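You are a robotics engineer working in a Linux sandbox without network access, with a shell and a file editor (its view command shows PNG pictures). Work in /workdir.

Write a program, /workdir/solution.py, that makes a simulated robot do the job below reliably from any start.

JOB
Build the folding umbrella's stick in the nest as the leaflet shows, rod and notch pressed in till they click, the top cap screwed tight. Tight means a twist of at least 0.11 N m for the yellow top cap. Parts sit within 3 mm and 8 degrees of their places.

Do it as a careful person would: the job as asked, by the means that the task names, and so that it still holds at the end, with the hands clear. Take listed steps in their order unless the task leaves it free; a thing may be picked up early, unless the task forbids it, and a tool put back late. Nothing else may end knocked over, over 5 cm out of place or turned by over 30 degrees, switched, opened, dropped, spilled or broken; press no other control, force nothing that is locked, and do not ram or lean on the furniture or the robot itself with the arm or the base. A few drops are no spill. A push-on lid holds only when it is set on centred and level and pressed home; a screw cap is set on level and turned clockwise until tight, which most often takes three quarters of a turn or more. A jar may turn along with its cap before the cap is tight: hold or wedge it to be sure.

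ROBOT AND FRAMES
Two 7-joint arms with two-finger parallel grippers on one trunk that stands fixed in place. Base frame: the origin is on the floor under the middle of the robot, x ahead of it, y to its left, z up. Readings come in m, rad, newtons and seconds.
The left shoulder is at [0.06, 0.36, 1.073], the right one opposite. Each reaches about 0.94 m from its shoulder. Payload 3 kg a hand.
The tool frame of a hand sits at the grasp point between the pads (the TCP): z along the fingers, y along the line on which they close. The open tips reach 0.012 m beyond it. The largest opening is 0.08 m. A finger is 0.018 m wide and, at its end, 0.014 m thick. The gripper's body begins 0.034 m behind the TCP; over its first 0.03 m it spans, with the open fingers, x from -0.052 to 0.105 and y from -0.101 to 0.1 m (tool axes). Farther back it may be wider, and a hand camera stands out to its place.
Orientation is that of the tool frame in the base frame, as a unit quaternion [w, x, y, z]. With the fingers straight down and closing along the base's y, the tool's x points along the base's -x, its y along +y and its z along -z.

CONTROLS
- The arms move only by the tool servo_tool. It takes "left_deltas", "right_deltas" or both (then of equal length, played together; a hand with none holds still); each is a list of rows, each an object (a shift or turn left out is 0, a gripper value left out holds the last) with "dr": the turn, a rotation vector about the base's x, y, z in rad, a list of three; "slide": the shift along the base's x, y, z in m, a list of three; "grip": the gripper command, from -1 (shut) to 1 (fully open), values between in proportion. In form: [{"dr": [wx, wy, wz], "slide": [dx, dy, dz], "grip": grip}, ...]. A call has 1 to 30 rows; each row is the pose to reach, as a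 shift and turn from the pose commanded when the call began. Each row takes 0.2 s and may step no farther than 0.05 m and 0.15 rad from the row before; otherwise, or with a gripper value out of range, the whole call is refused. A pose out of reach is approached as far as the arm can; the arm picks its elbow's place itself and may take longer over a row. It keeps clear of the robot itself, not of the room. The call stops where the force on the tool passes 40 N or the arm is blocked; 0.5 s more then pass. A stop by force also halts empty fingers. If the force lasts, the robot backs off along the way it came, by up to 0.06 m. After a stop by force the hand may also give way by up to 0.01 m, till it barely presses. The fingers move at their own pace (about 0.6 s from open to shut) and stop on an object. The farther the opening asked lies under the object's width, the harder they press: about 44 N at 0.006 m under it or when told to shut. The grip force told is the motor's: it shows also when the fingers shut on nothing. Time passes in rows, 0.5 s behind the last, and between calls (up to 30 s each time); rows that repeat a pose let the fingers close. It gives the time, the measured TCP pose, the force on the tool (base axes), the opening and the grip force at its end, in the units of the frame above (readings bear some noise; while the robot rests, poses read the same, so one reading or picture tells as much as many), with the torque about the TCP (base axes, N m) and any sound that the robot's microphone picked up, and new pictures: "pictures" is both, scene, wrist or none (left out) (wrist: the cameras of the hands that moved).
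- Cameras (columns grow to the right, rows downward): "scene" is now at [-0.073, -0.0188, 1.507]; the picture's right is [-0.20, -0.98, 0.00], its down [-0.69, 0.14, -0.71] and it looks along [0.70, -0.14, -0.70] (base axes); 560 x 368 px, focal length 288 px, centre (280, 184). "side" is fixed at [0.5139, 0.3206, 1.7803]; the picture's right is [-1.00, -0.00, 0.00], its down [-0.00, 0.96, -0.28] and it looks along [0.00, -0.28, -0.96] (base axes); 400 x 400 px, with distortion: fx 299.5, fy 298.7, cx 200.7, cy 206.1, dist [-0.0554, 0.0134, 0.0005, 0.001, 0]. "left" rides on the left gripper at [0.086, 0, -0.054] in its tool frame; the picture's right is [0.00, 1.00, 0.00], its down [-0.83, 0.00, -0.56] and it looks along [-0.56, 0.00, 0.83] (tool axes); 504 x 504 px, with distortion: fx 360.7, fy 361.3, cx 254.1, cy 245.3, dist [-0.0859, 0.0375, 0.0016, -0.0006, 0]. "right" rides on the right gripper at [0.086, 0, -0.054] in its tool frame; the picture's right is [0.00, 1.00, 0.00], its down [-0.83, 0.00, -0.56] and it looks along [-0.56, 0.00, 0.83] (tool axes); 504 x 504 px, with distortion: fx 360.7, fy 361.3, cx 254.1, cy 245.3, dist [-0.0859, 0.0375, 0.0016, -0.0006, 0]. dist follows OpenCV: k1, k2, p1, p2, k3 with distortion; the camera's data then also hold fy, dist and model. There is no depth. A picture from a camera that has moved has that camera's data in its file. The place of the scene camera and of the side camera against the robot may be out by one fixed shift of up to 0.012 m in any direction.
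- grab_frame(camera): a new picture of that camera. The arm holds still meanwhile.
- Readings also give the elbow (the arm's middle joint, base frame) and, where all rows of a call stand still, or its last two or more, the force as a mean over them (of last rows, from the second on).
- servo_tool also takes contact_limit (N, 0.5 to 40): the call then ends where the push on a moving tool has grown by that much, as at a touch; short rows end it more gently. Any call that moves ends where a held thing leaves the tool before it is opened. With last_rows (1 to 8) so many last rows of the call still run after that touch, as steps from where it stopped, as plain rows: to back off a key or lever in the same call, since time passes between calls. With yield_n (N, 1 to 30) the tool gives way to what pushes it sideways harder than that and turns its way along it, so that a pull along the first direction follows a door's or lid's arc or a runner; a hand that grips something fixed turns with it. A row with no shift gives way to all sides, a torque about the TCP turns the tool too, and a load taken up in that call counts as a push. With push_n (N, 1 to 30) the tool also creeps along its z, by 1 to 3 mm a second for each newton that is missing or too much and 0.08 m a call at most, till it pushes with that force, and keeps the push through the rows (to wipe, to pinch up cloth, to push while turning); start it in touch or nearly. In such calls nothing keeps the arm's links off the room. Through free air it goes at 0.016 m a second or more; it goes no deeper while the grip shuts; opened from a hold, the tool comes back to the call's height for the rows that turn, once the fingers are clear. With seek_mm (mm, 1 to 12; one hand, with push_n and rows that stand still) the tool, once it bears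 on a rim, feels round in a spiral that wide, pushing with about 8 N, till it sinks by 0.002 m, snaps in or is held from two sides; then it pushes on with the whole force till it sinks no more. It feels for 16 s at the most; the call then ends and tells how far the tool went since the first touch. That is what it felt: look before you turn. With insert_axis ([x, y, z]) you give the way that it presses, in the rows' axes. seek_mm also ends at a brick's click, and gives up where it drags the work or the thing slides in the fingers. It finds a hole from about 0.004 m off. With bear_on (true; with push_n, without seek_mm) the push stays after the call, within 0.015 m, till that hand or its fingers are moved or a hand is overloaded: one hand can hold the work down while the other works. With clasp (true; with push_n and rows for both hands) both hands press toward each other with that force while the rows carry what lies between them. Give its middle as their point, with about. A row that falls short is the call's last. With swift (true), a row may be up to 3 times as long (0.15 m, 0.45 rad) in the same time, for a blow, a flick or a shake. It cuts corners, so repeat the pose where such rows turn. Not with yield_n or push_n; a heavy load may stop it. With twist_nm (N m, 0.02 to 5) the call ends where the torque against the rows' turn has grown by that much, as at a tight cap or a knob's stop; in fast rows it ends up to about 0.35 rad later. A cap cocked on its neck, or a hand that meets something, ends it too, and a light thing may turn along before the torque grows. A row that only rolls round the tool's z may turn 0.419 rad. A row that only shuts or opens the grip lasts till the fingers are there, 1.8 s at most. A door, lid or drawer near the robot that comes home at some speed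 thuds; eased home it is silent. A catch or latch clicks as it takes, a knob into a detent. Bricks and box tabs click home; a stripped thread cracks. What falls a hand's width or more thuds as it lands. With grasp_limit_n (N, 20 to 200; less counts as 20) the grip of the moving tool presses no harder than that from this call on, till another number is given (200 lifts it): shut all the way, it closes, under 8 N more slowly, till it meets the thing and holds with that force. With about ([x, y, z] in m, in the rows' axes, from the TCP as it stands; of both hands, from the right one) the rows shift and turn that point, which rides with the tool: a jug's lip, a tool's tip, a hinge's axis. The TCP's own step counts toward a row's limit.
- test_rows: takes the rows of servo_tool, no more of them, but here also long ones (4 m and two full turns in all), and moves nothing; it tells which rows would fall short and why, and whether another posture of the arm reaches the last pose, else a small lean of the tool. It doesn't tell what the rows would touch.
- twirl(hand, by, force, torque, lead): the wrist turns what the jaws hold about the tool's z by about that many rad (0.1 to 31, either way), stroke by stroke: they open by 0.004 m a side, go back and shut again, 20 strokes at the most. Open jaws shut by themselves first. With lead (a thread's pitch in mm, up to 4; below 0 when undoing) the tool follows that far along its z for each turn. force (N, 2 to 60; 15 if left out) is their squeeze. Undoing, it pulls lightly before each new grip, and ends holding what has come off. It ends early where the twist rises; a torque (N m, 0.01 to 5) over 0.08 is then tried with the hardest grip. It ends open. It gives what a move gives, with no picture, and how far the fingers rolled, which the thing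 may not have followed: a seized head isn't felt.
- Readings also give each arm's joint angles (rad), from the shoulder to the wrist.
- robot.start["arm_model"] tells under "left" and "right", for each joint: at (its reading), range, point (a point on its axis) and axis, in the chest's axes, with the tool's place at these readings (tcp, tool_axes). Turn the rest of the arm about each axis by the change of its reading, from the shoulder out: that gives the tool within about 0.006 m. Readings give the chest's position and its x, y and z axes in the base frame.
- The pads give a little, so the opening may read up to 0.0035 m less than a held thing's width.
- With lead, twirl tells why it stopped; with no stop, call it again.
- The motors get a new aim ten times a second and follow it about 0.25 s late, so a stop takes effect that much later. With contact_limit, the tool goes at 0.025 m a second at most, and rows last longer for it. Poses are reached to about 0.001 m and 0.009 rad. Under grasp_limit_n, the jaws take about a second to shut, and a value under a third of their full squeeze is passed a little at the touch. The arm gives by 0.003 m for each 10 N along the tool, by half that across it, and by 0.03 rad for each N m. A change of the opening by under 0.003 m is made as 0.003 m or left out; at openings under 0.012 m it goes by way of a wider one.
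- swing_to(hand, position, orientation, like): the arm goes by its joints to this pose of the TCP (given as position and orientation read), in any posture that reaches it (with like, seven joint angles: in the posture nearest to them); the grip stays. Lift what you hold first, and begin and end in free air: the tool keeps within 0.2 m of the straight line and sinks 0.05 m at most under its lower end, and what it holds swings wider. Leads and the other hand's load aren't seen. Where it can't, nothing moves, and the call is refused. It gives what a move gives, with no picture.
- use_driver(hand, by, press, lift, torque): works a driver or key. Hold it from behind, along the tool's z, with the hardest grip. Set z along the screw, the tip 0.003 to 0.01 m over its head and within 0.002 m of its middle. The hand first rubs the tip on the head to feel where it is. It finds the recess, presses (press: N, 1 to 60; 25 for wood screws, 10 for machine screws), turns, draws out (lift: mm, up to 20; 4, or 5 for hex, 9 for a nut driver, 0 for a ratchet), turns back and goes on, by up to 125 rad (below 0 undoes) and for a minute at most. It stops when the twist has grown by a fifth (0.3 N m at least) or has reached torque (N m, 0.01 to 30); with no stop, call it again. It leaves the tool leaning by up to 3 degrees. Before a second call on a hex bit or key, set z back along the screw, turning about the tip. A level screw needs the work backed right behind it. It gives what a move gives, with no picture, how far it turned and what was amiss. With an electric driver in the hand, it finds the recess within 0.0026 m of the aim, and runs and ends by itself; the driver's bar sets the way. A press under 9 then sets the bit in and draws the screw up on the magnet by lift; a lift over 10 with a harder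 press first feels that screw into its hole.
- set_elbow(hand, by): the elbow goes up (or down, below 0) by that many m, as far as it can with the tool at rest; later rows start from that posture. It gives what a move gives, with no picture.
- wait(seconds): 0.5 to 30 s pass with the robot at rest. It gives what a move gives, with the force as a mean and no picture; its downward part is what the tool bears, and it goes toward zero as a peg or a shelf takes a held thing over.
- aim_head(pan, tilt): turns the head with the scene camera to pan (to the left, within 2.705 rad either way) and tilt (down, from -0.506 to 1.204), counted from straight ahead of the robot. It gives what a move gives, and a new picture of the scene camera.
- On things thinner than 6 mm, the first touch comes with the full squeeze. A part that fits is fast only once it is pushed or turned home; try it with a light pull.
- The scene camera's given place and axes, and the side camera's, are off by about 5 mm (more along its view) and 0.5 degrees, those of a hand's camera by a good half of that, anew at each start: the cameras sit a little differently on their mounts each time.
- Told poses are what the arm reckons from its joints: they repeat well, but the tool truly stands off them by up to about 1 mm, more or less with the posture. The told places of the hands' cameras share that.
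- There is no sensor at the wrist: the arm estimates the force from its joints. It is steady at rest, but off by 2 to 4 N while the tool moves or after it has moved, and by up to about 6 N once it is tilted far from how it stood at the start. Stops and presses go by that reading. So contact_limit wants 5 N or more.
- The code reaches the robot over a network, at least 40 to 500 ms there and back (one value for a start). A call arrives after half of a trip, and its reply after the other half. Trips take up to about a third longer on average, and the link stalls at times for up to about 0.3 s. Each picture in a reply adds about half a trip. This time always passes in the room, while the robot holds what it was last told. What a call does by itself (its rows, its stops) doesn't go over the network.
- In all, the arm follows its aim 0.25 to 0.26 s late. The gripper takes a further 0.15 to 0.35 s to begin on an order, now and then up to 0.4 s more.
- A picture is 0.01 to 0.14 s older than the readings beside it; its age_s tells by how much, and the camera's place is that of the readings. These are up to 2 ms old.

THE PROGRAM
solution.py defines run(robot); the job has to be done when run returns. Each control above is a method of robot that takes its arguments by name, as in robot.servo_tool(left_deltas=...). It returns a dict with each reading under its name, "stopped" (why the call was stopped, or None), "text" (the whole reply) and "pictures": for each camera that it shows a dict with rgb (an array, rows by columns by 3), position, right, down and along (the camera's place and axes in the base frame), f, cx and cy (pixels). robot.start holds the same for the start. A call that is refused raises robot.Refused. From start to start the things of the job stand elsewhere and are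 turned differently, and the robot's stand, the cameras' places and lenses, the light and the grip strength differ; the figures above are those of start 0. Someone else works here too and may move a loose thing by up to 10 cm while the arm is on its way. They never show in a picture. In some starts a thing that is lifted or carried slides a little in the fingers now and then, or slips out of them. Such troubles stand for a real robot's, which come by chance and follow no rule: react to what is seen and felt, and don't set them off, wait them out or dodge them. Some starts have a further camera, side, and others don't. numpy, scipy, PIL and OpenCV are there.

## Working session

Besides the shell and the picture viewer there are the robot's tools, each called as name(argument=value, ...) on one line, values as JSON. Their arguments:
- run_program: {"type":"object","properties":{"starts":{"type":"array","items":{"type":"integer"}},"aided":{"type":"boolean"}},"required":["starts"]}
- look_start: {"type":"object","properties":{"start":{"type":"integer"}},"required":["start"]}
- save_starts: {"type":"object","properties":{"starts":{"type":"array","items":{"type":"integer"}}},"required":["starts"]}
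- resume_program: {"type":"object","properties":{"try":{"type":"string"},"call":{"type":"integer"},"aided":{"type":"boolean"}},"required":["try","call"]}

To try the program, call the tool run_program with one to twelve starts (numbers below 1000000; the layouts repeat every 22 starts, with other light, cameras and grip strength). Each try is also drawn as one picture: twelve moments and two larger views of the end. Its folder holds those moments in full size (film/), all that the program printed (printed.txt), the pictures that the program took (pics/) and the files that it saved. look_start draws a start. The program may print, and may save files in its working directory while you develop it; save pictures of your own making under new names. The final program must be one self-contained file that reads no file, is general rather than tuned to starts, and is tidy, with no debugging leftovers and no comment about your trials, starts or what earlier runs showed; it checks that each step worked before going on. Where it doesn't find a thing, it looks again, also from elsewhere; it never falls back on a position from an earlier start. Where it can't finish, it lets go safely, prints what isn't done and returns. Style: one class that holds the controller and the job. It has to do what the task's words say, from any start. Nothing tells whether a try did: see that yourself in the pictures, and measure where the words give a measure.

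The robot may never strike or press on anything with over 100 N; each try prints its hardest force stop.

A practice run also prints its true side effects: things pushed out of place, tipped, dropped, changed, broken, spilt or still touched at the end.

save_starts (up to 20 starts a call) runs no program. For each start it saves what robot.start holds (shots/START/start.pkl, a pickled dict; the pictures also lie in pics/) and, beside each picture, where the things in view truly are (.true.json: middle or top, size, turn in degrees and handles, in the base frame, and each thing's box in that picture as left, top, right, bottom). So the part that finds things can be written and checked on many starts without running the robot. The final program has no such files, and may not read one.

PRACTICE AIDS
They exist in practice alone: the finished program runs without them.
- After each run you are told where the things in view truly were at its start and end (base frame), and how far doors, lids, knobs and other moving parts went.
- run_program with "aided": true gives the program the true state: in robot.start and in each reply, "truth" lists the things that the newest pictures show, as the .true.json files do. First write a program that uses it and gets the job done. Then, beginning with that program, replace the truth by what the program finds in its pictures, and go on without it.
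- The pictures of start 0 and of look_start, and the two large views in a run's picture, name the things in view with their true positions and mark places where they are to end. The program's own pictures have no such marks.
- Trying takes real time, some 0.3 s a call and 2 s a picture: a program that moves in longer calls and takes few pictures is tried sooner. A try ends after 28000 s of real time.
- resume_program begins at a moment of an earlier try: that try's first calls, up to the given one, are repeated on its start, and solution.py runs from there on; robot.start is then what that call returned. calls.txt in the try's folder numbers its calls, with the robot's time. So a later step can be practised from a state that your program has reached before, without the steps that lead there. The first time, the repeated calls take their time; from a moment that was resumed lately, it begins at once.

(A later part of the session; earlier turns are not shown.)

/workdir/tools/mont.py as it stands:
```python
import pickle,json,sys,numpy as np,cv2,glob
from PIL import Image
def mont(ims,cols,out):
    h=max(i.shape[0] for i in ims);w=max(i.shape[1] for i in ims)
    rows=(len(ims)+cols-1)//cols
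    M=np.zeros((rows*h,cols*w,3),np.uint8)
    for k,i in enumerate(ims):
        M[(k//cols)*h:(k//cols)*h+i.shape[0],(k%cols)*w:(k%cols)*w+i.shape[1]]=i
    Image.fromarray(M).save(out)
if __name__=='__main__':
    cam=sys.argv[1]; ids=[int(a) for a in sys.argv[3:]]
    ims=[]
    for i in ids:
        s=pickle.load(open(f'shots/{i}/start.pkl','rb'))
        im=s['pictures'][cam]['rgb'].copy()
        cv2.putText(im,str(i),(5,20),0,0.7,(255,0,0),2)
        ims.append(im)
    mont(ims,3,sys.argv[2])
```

View /workdir/v/a.png

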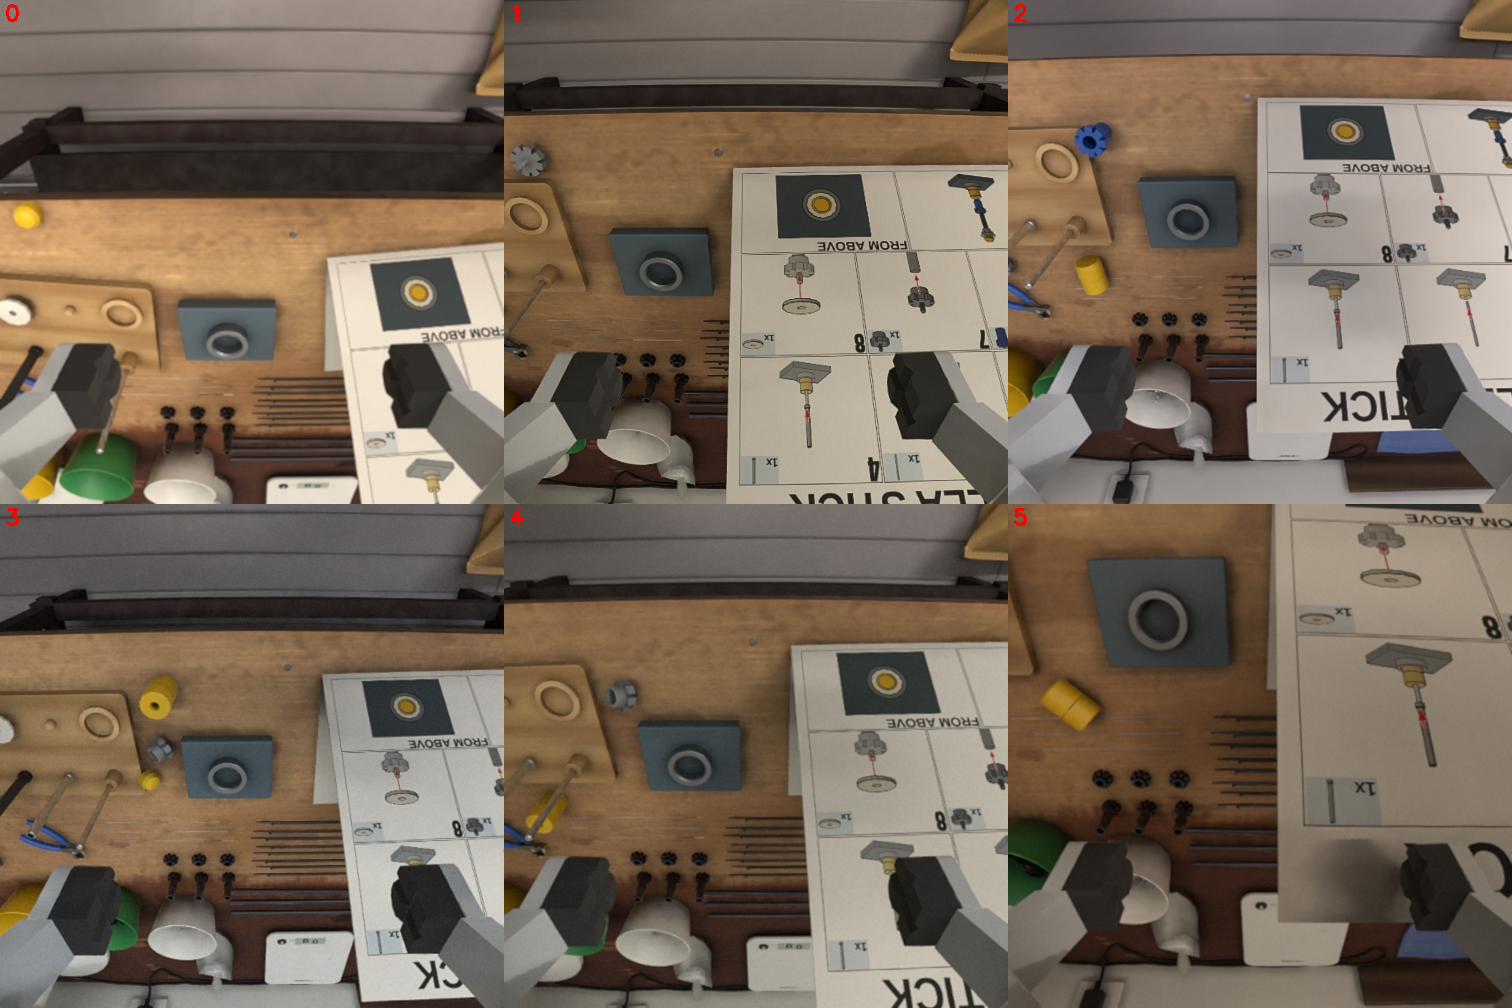

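View /workdir/v/b.png

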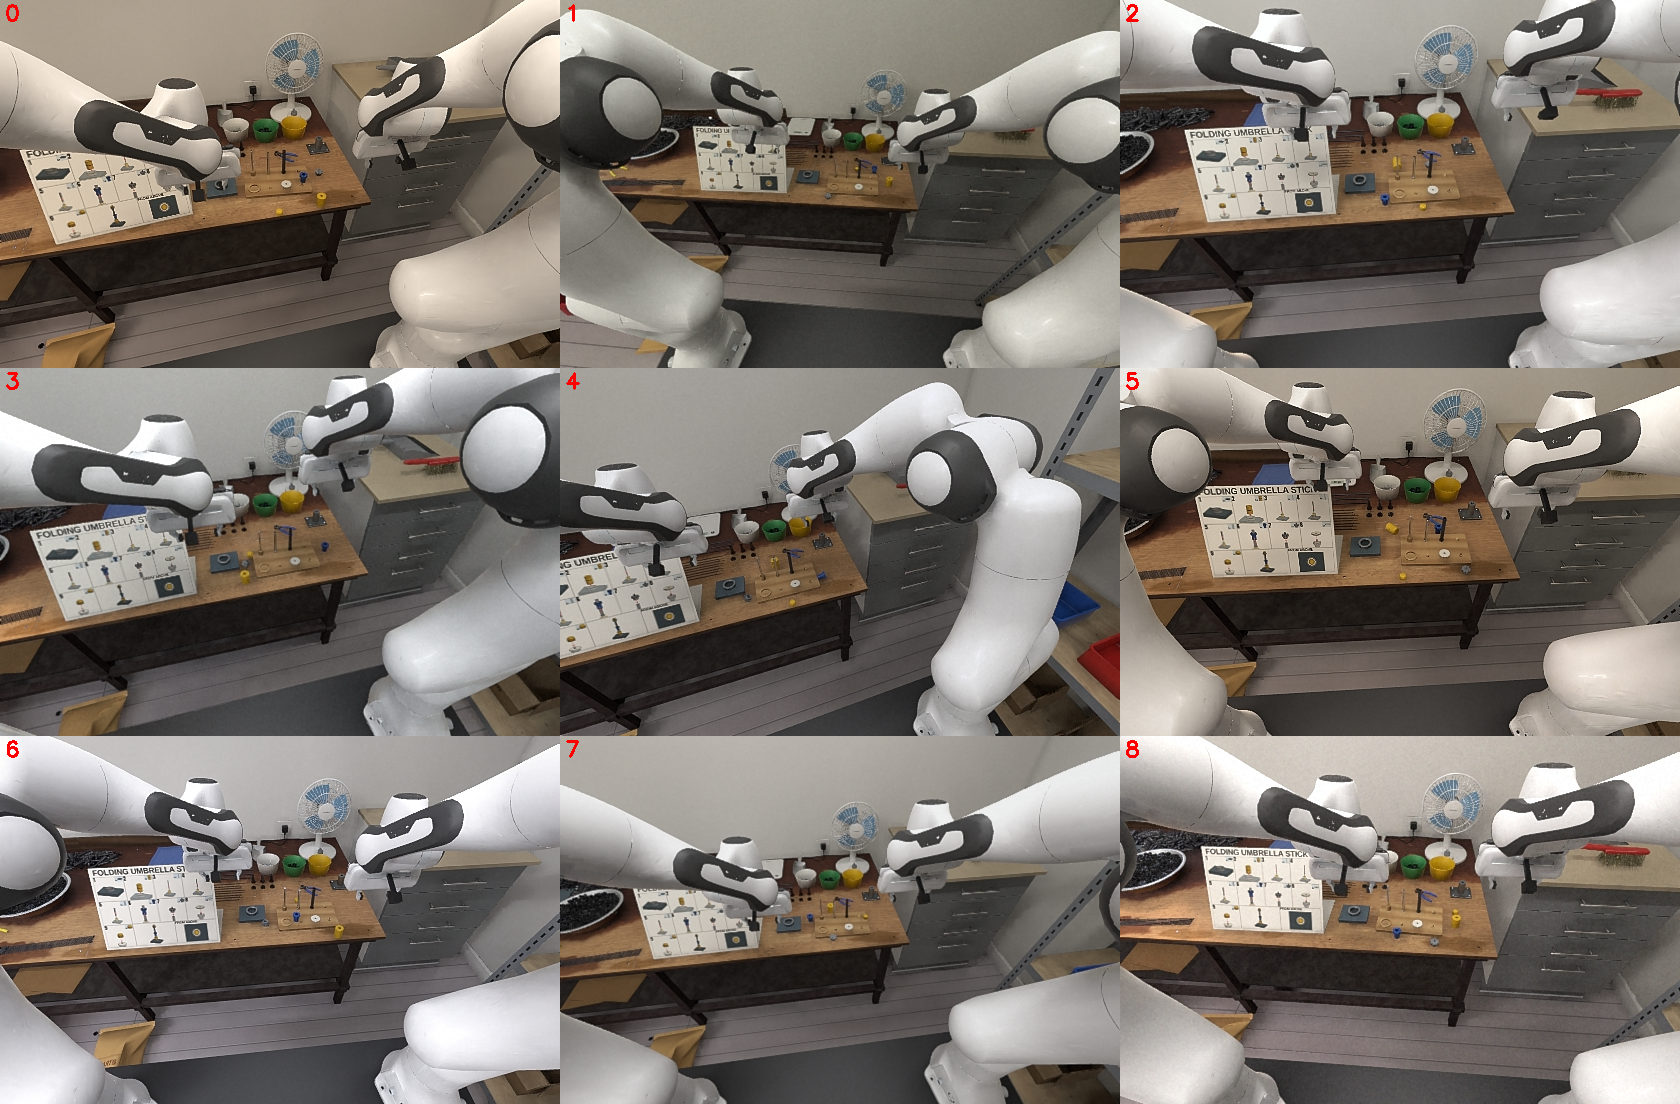

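View /workdir/v/c.png

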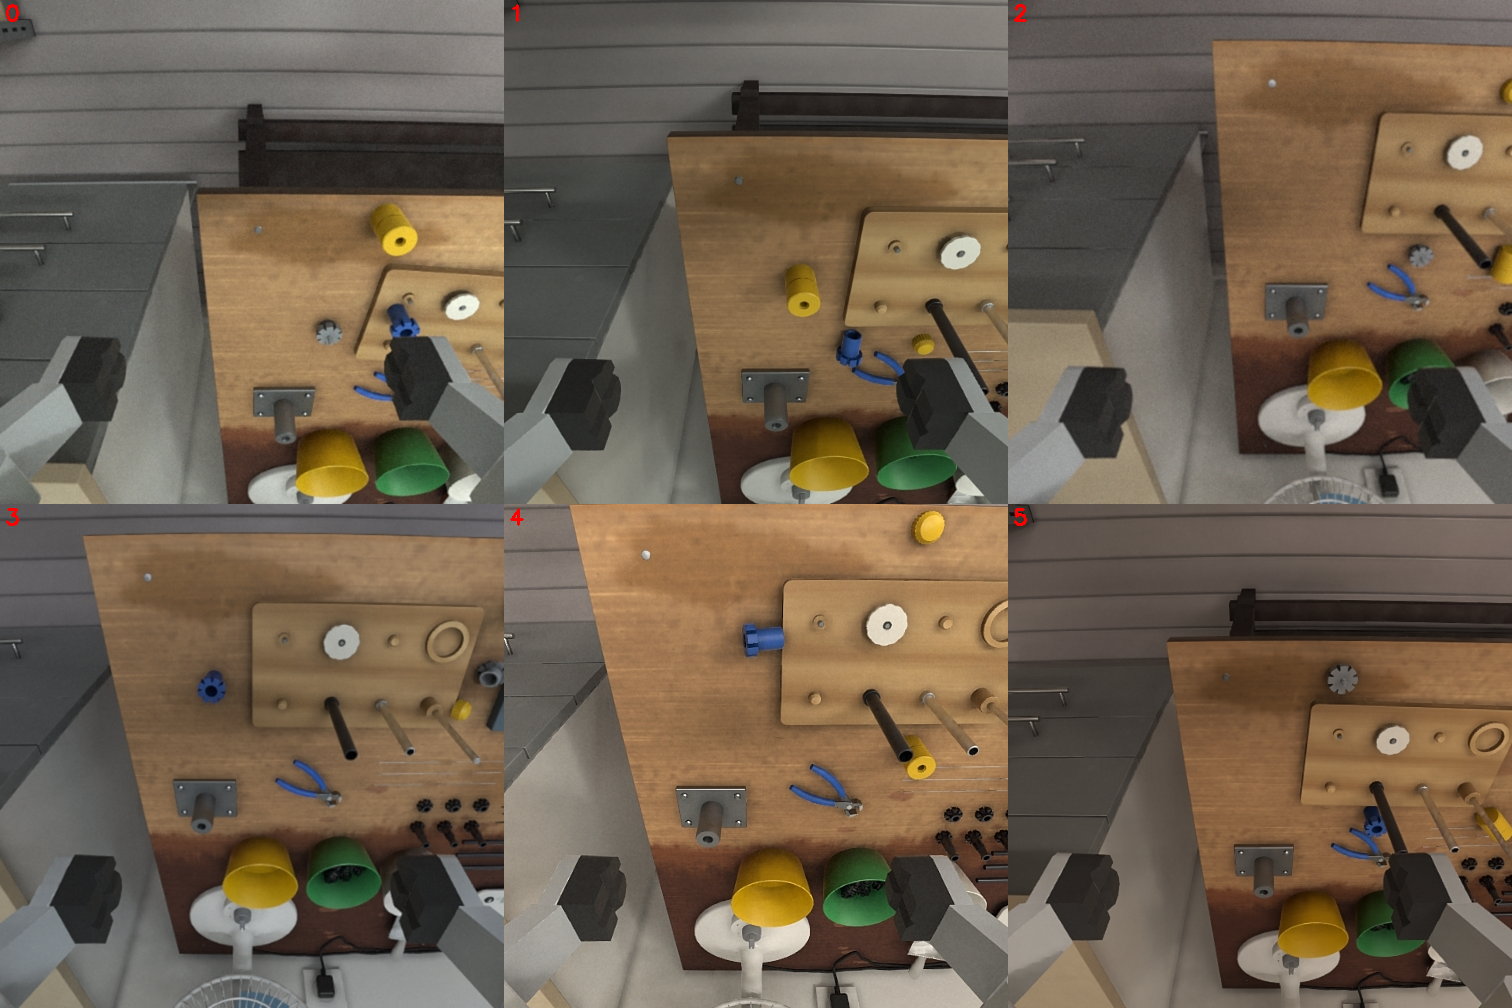

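```bash
cd /workdir; cat > tools/base.py <<'E'
import numpy as np, cv2, json, pickle
from scipy.spatial.transform import Rotation as Rot
from PIL import Image
CAM_P=np.array([0.086,0,-0.054])
CAM_R=np.array([[0,1,0],[-0.8263,0,-0.5632],[-0.5632,0,0.8263]]).T
def unit(v):
    v=np.asarray(v,float); return v/np.linalg.norm(v)
def frame(z,y):
    z=unit(z); y=np.asarray(y,float); y=unit(y-z*(y@z)); return np.column_stack([np.cross(y,z),y,z])
def down(yaw): return Rot.from_euler('z',yaw).as_matrix()@frame([0,0,-1],[0,1,0])
class Bot:
    def __init__(s,robot):
        s.r=robot; s.st=dict(robot.start); s.n=0
    def up(s,r):
        s.st.update(r); return r
    def pose(s,h):
        q=s.st[h+'_orientation']
        return np.array(s.st[h+'_position']),Rot.from_quat([q[1],q[2],q[3],q[0]]).as_matrix()
    def go(s,h,p,R=None,grip=None,v=0.045,w=0.14,hold=0,**kw):
        p0,R0=s.pose(h)
        if R is None: R=R0
        d=np.asarray(p)-p0; rv=Rot.from_matrix(R@R0.T).as_rotvec()
        n=int(max(1,np.ceil(np.linalg.norm(d)/v),np.ceil(np.linalg.norm(rv)/w)))
        if n>28:
            s.go(h,p0+d/2,Rot.from_rotvec(rv/2).as_matrix()@R0,grip,v,w,**kw)
            return s.go(h,p,R,grip,v,w,hold,**kw)
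        rows=[{'slide':(d*(i+1)/n).tolist(),'dr':(rv*(i+1)/n).tolist()} for i in range(n)]
        rows+= [dict(rows[-1]) for _ in range(hold)]
        if grip is not None:
            for r in rows: r['grip']=grip
        r=s.up(s.r.servo_tool(**{h+'_deltas':rows},**kw))
        p1,R1=s.pose(h)
        print(h,'go',np.round(p,4),'err',np.round((p1-p)*1000,1),np.round(np.degrees(Rot.from_matrix(R1@R.T).magnitude()),2),'F',r[h+'_ft_force'],'open',r[h+'_opening'],'q',r[h+'_joint angles'],r['stopped'])
        return r
    def campose(s,eye,target,right):
        a=unit(np.asarray(target)-eye); r=np.asarray(right,float); r=unit(r-a*(r@a))
        C=np.column_stack([r,np.cross(a,r),a]); R=C@CAM_R.T
        R=Rot.from_matrix(R).as_matrix()
        return np.asarray(eye)-R@CAM_P,R
    def pic(s,h,name=None):
        r=s.up(s.r.grab_frame(camera=h)); p=r['pictures'][h]
        if name:
            pickle.dump((p,{k:v for k,v in r.items() if k!='pictures'}),open(name+'.pkl','wb'))
            Image.fromarray(p['rgb']).save(name+'.png')
        return p
E
cat tools/base.py > solution.py; cat >> solution.py <<'E'
def run(robot):
    b=Bot(robot)
    print(dir(robot))
    r=b.go('left',[0.42,0.2,1.05])
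    print(r['text']); print(r.keys())
    for k,(y,z) in enumerate([(0.355,0.86),(0.47,0.9),(0.24,0.9),(0.24,0.8),(0.47,0.8)]):
        d=0.36 if k==0 else 0.24
        t=np.array([0.6+(z-0.72)*0.58,y,z]); eye=t+d*unit([-0.8,0,0.6])
        p,R=b.campose(eye,t,[0,1,0])
        b.go('left',p,R,hold=1)
        b.pic('left',f'leaf{k}')
E
```

```text
(no output)
```

run_program(starts=[0], aided=true)

```text
start 0: the program ran to its end; ended at 12 s after 11 calls; force stops 0; side effects: none; picture: runs/003_start0/film.png
truly, at the start (base frame, m): yellow handle middle [0.574, -0.312, 0.743], turned 70.0 degrees; silver tube middle [0.76, -0.156, 0.784], turned -95.0 degrees; black tube middle [0.754, -0.215, 0.787], turned -95.0 degrees; blue runner middle [0.692, -0.278, 0.75], turned -107.0 degrees; white rosette middle [0.677, -0.209, 0.744], turned -95.0 degrees; thin inner rod middle [0.765, -0.096, 0.792], turned -95.0 degrees; grey notch middle [0.729, -0.353, 0.735], turned -63.0 degrees; yellow top cap middle [0.563, -0.159, 0.728], turned 45.0 degrees; handle nest middle [0.72, 0.03, 0.736], turned -90.0 degrees; stick leaflet middle [0.689, 0.355, 0.853], turned -84.0 degrees; stick parts board middle [0.717, -0.182, 0.737], turned -95.0 degrees; stretcher middle [0.828, 0.189, 0.721], turned to 0.0 degrees (shut 0.0, open 165.0)
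truly, at the end (base frame, m): yellow handle middle [0.574, -0.312, 0.743], turned 70.0 degrees; silver tube middle [0.76, -0.156, 0.784], turned -95.0 degrees; black tube middle [0.754, -0.215, 0.787], turned -95.0 degrees; blue runner middle [0.692, -0.278, 0.75], turned -107.0 degrees; white rosette middle [0.677, -0.209, 0.744], turned -95.0 degrees; thin inner rod middle [0.765, -0.096, 0.792], turned -95.0 degrees; grey notch middle [0.729, -0.353, 0.735], turned -63.0 degrees; yellow top cap middle [0.563, -0.159, 0.728], turned 45.0 degrees; stick leaflet middle [0.689, 0.355, 0.853], turned -84.0 degrees; spare end of the tie wire of the set middle [0.589, 0.65, 0.72], turned to 0.0 degrees (shut -130.0, open 130.0); spare end of the tie wire of the set middle [0.606, 0.652, 0.72], turned -175.0 degrees; umbrella rib middle [0.825, 0.333, 0.721], turned -90.0 degrees; umbrella rib middle [0.843, 0.329, 0.721], turned -90.0 degrees; umbrella rib middle [0.859, 0.325, 0.721], turned -90.0 degrees; umbrella rib middle [0.877, 0.333, 0.721], turned -90.0 degrees; umbrella rib middle [0.893, 0.329, 0.721], turned -90.0 degrees
truly, parts that move: stretcher turns from 0 (shut) to 165 (open) degrees: 0 at the start, 0 to 0 on the way, 0 at the end; stretcher turns from 0 (shut) to 165 (open) degrees: 0 at the start, 0 to 0 on the way, 0 at the end; stretcher turns from 0 (shut) to 165 (open) degrees: 0 at the start, 0 to 0 on the way, 0 at the end; stretcher turns from 0 (shut) to 165 (open) degrees: 0 at the start, 0 to 0 on the way, 0 at the end; spare end of the tie wire of the set turns from -130 (shut) to 130 (open) degrees: 0 at the start, 0 to 0 on the way, 0 at the end
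rmat__', '__ge__', '__getattr__', '__getattribute__', '__getstate__', '__gt__', '__hash__', '__init__', '__init_subclass__', '__le__', '__lt__', '__module__', '__ne__', '__new__', '__reduce__', '__reduce_ex__', '__repr__', '__setattr__', '__sizeof__', '__static_attributes__', '__str__', '__subclasshook__', '__weakref__', '_answer', '_n', 'start']
left go [0.42 0.2  1.05] err [-0.4  0.  -0.6] 0.34 F [-1.1, 0.3, -2.0] open 0.08 q [0.389, -0.452, 0.026, 2.592, 0.016, 0.998, 0.403] None
time_s: 1.4
left_position: [0.4196, 0.2, 1.0494]
left_orientation: [0.002, 0.001, 1.0, -0.002]
left_ft_force: [-1.1, 0.3, -2.0]
left_ft_torque: [-0.15, -0.24, -0.05]
left_opening: 0.08
left_grasp_force: 0.0
left_joint angles: [0.389, -0.452, 0.026, 2.592, 0.016, 0.998, 0.403]
left_elbow: [-0.0, 0.3819, 1.3929]
right_position: [0.4827, -0.4444, 0.9749]
right_orientation: [0.0, 0.0, 1.0, 0.0]
right_ft_force: [0.1, 0.3, -0.5]
right_ft_torque: [-0.23, 0.03, -0.18]
right_opening: 0.08
right_grasp_force: 0.1
right_joint angles: [-0.218, -0.208, 0.023, 2.576, 0.007, 0.773, -0.202]
right_elbow: [0.075, -0.362, 1.399]
left joints allow a turn about the tool's z of: [4.887, -2.443]
chest position: [0.0004, -0.0003, 1.0729]
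chest axes: [[1.0, 0.0, -0.0003], [0.0, 1.0, 0.0001], [0.0003, -0.0001, 1.0]]
head pan, tilt: [-0.202, 0.775]
dict_keys(['stopped', 'text', 'time_s', 'left_position', 'left_orientation', 'left_ft_force', 'left_ft_torque', 'left_opening', 'left_grasp_force', 'left_joint angles', 'left_elbow', 'right_position', 'right_orientation', 'right_ft_force', 'right_ft_torque', 'right_opening', 'right_grasp_force', 'right_joint angles', 'right_elbow', "left joints allow a turn about the tool's z of", 'chest position', 'chest axes', 'head pan, tilt', 'truth', 'pictures'])
left go [0.492  0.355  1.0527] err [0.4 0.7 1. ] 0.57 F [-0.9, -1.1, -1.6] open 0.08 q [0.192, -0.482, -0.19, 2.7, -0.164, 0.6, 0.131] None
left go [0.6112 0.47   1.0207] err [-0.   0.1 -1. ] 0.31 F [0.1, -2.4, -2.7] open 0.08 q [0.23, -0.023, -0.433, 2.344, 0.115, 0.492, -0.3] None
left go [0.6112 0.24   1.0207] err [-0.1 -0.9  0.8] 0.39 F [-2.3, 0.1, -1.2] open 0.08 q [0.387, -0.016, -0.166, 2.334, -0.155, 0.503, 0.347] None
left go [0.5532 0.24   0.9207] err [-0.1  0.2 -0.1] 0.24 F [0.1, -2.8, -1.0] open 0.08 q [0.382, 0.054, -0.166, 2.566, -0.293, 0.211, 0.497] None
left go [0.5532 0.47   0.9207] err [-0.2  0.7  0.4] 0.34 F [0.5, -1.9, -1.4] open 0.08 q [0.082, 0.051, -0.271, 2.573, 0.347, 0.215, -0.511] None
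```

```bash
cd /workdir; ls runs/003_start0 runs/003_start0/*/; cat runs/003_start0/calls.txt; python3 -c "
import sys; sys.path.insert(0,'tools')
from mont import *
ims=[np.array(Image.open(f'runs/003_start0/leaf{k}.png').rotate(180)) for k in range(5)]
ims=[cv2.resize(i,None,fx=1.6,fy=1.6,interpolation=cv2.INTER_CUBIC) for i in ims]
mont([ims[1],ims[2],ims[4],ims[3]],2,'v/a.png'); Image.fromarray(ims[0]).save('v/b.png')
"
```

```text
runs/003_start0:
calls.txt
film
film.png
leaf0.pkl
leaf0.png
leaf1.pkl
leaf1.png
leaf2.pkl
leaf2.png
leaf3.pkl
leaf3.png
leaf4.pkl
leaf4.png
pics
printed.txt
solution.py

runs/003_start0/film/:
00_0s.png
01_0s.png
02_5s.png
03_5s.png
04_5s.png
05_5s.png
06_11s.png
07_11s.png
08_11s.png
09_11s.png
10_12s.png
11_12s.png

runs/003_start0/pics/:
000_left.json
000_left.png
000_right.json
000_right.png
000_scene.json
000_scene.png
000_side.json
000_side.png
003_left.json
003_left.png
005_left.json
005_left.png
008_left.json
008_left.png
010_left.json
010_left.png
013_left.json
013_left.png
1 1.4 s servo_tool
2 3.0 s servo_tool
3 3.1 s grab_frame
4 5.0 s servo_tool
5 5.1 s grab_frame
6 7.3 s servo_tool
7 7.4 s grab_frame
8 9.0 s servo_tool
9 9.1 s grab_frame
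10 11.3 s servo_tool
11 11.4 s grab_frame
```

View /workdir/v/a.png

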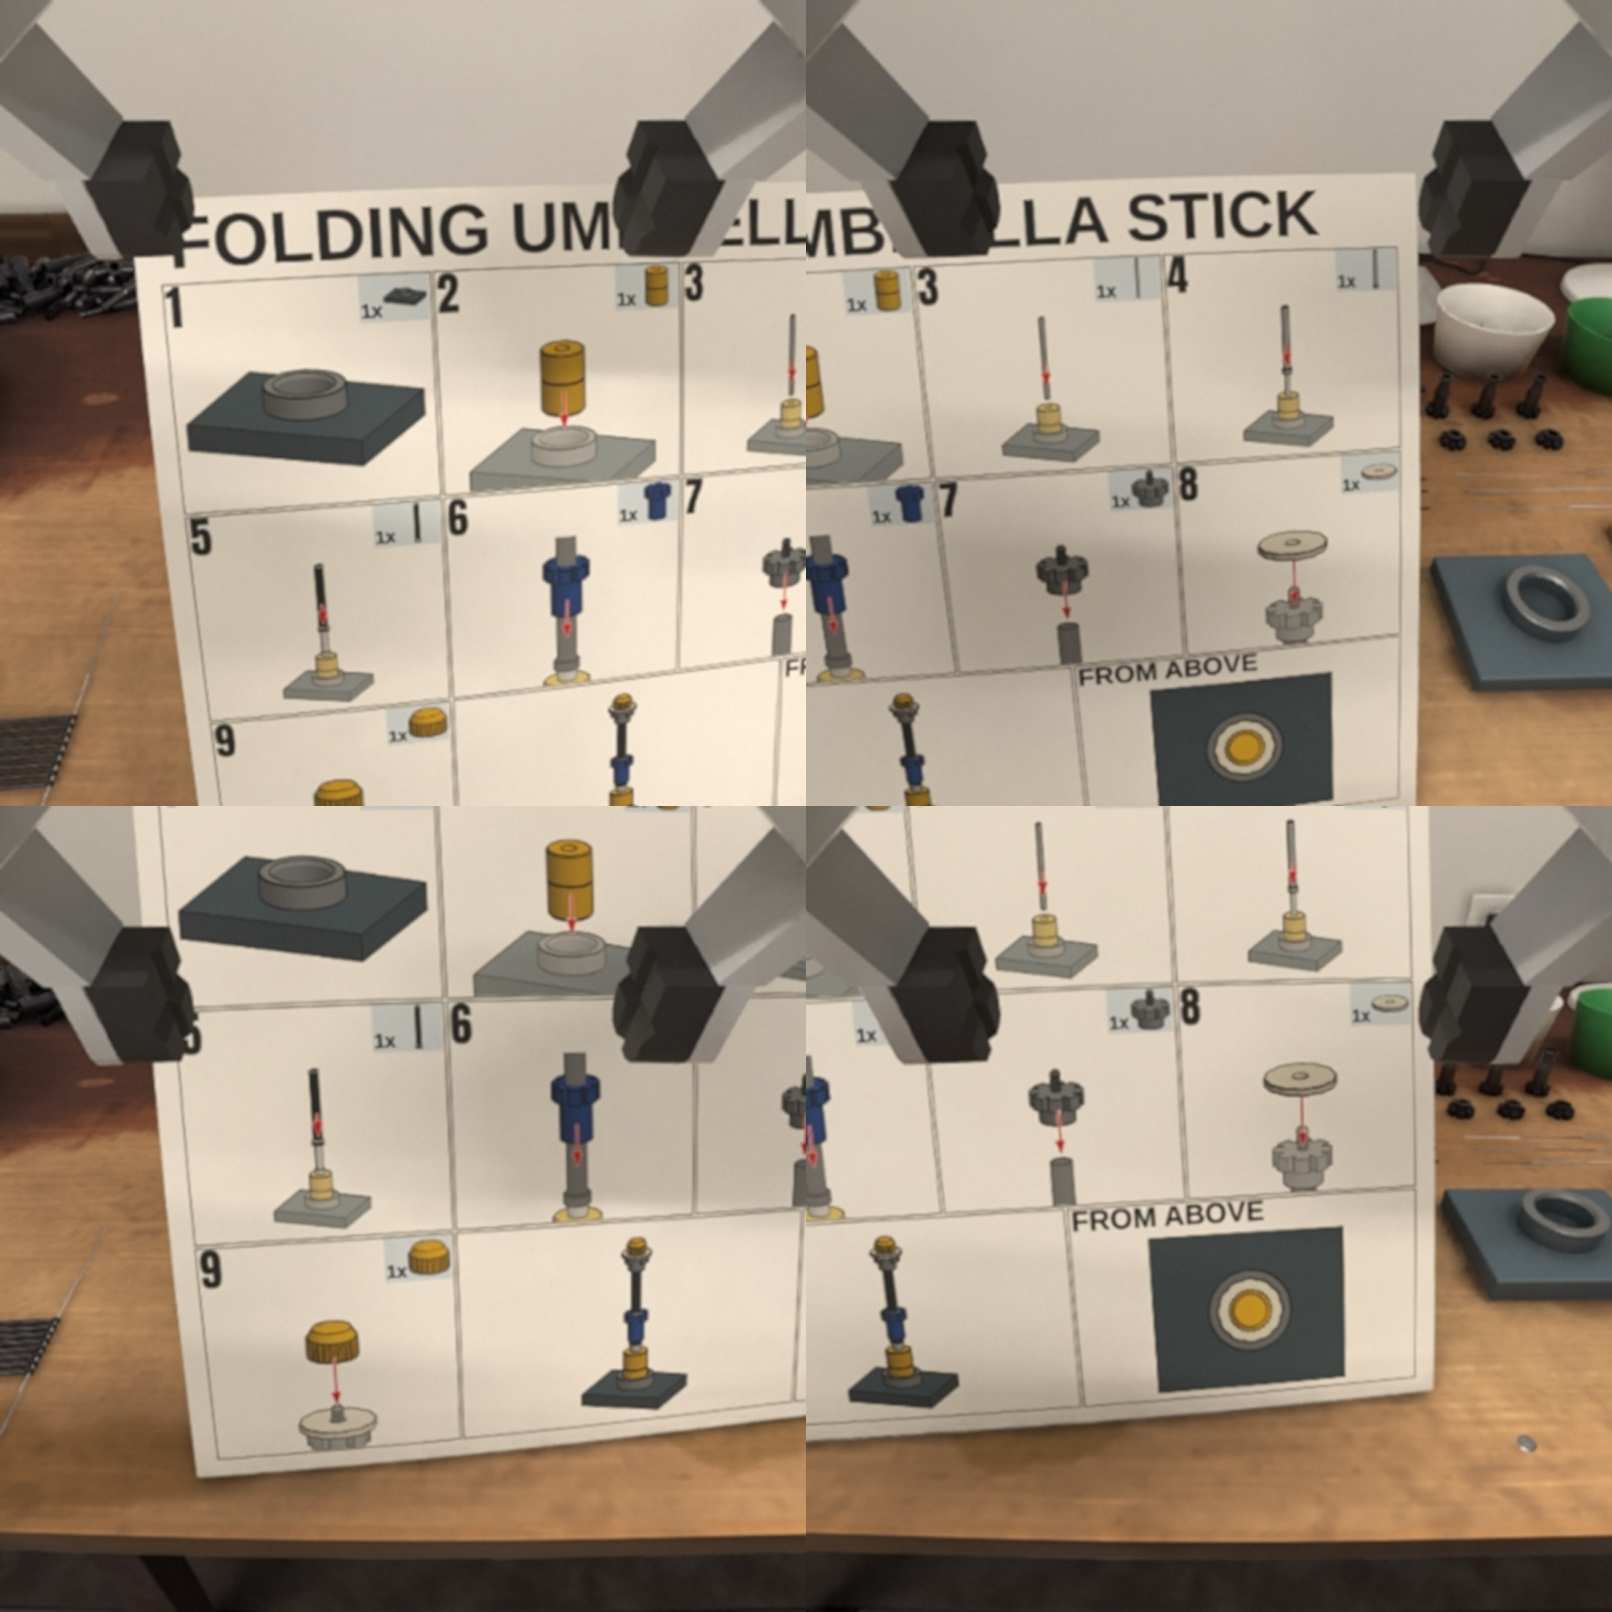

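View /workdir/v/b.png

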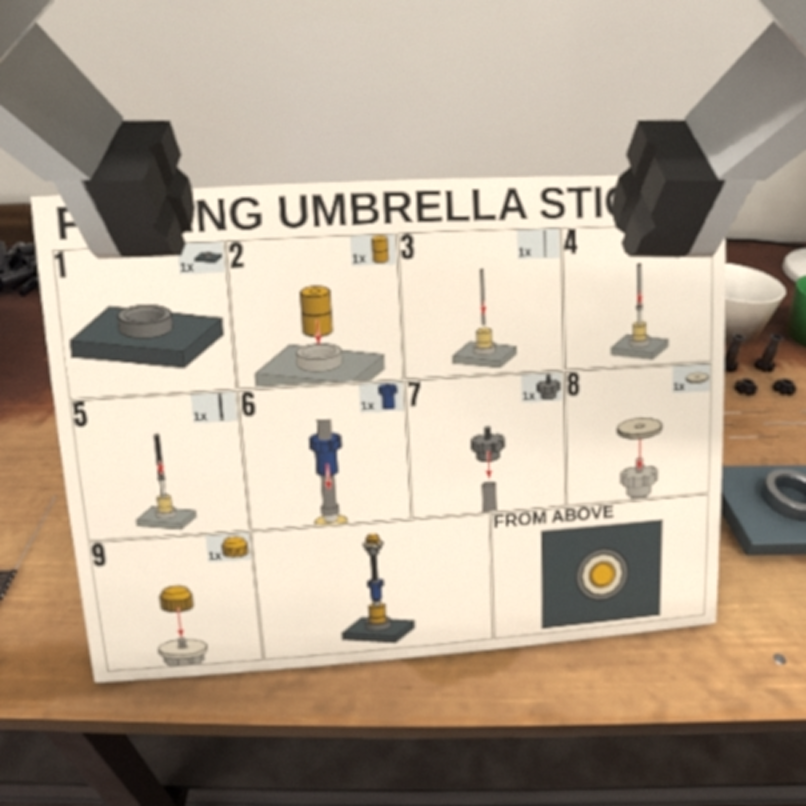

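```bash
cd /workdir; cat tools/base.py > solution.py; cat >> solution.py <<'E'
def run(robot):
    b=Bot(robot)
    T={t['name']:t for t in robot.start['truth']} if isinstance(robot.start['truth'],list) else robot.start['truth']
    print(T)
    b.go('left',[0.40,0.35,1.1])
    for name in ['yellow handle','yellow top cap','grey notch','blue runner']:
        c=np.array(T[name]['centre'])
        for k,(el,az) in enumerate([(80,0),(50,0),(50,50)]):
            el,az=np.radians([el,az])
            a=np.array([np.cos(el)*np.cos(az),np.cos(el)*np.sin(az),-np.sin(el)])
            p,R=b.campose(c-a*0.15,c,[-np.sin(az),np.cos(az),0])
            p0,_=b.pose('right')
            if k==0:
                b.go('right',[p0[0],p0[1],0.95]); b.go('right',[p[0],p[1],0.95],R)
            near=min(np.linalg.norm(p[:2]-np.array(T[n]['centre'][:2])) for n in ['black tube','silver tube','thin inner rod'])
            if near<0.12:
                p,R=b.campose(c-a*0.20,c,[-np.sin(az),np.cos(az),0])
            b.go('right',p,R,hold=1,contact_limit=None) if False else b.go('right',p,R,hold=1)
            b.pic('right',f'{name.split()[-1]}{k}')
E
```

```text
(no output)
```

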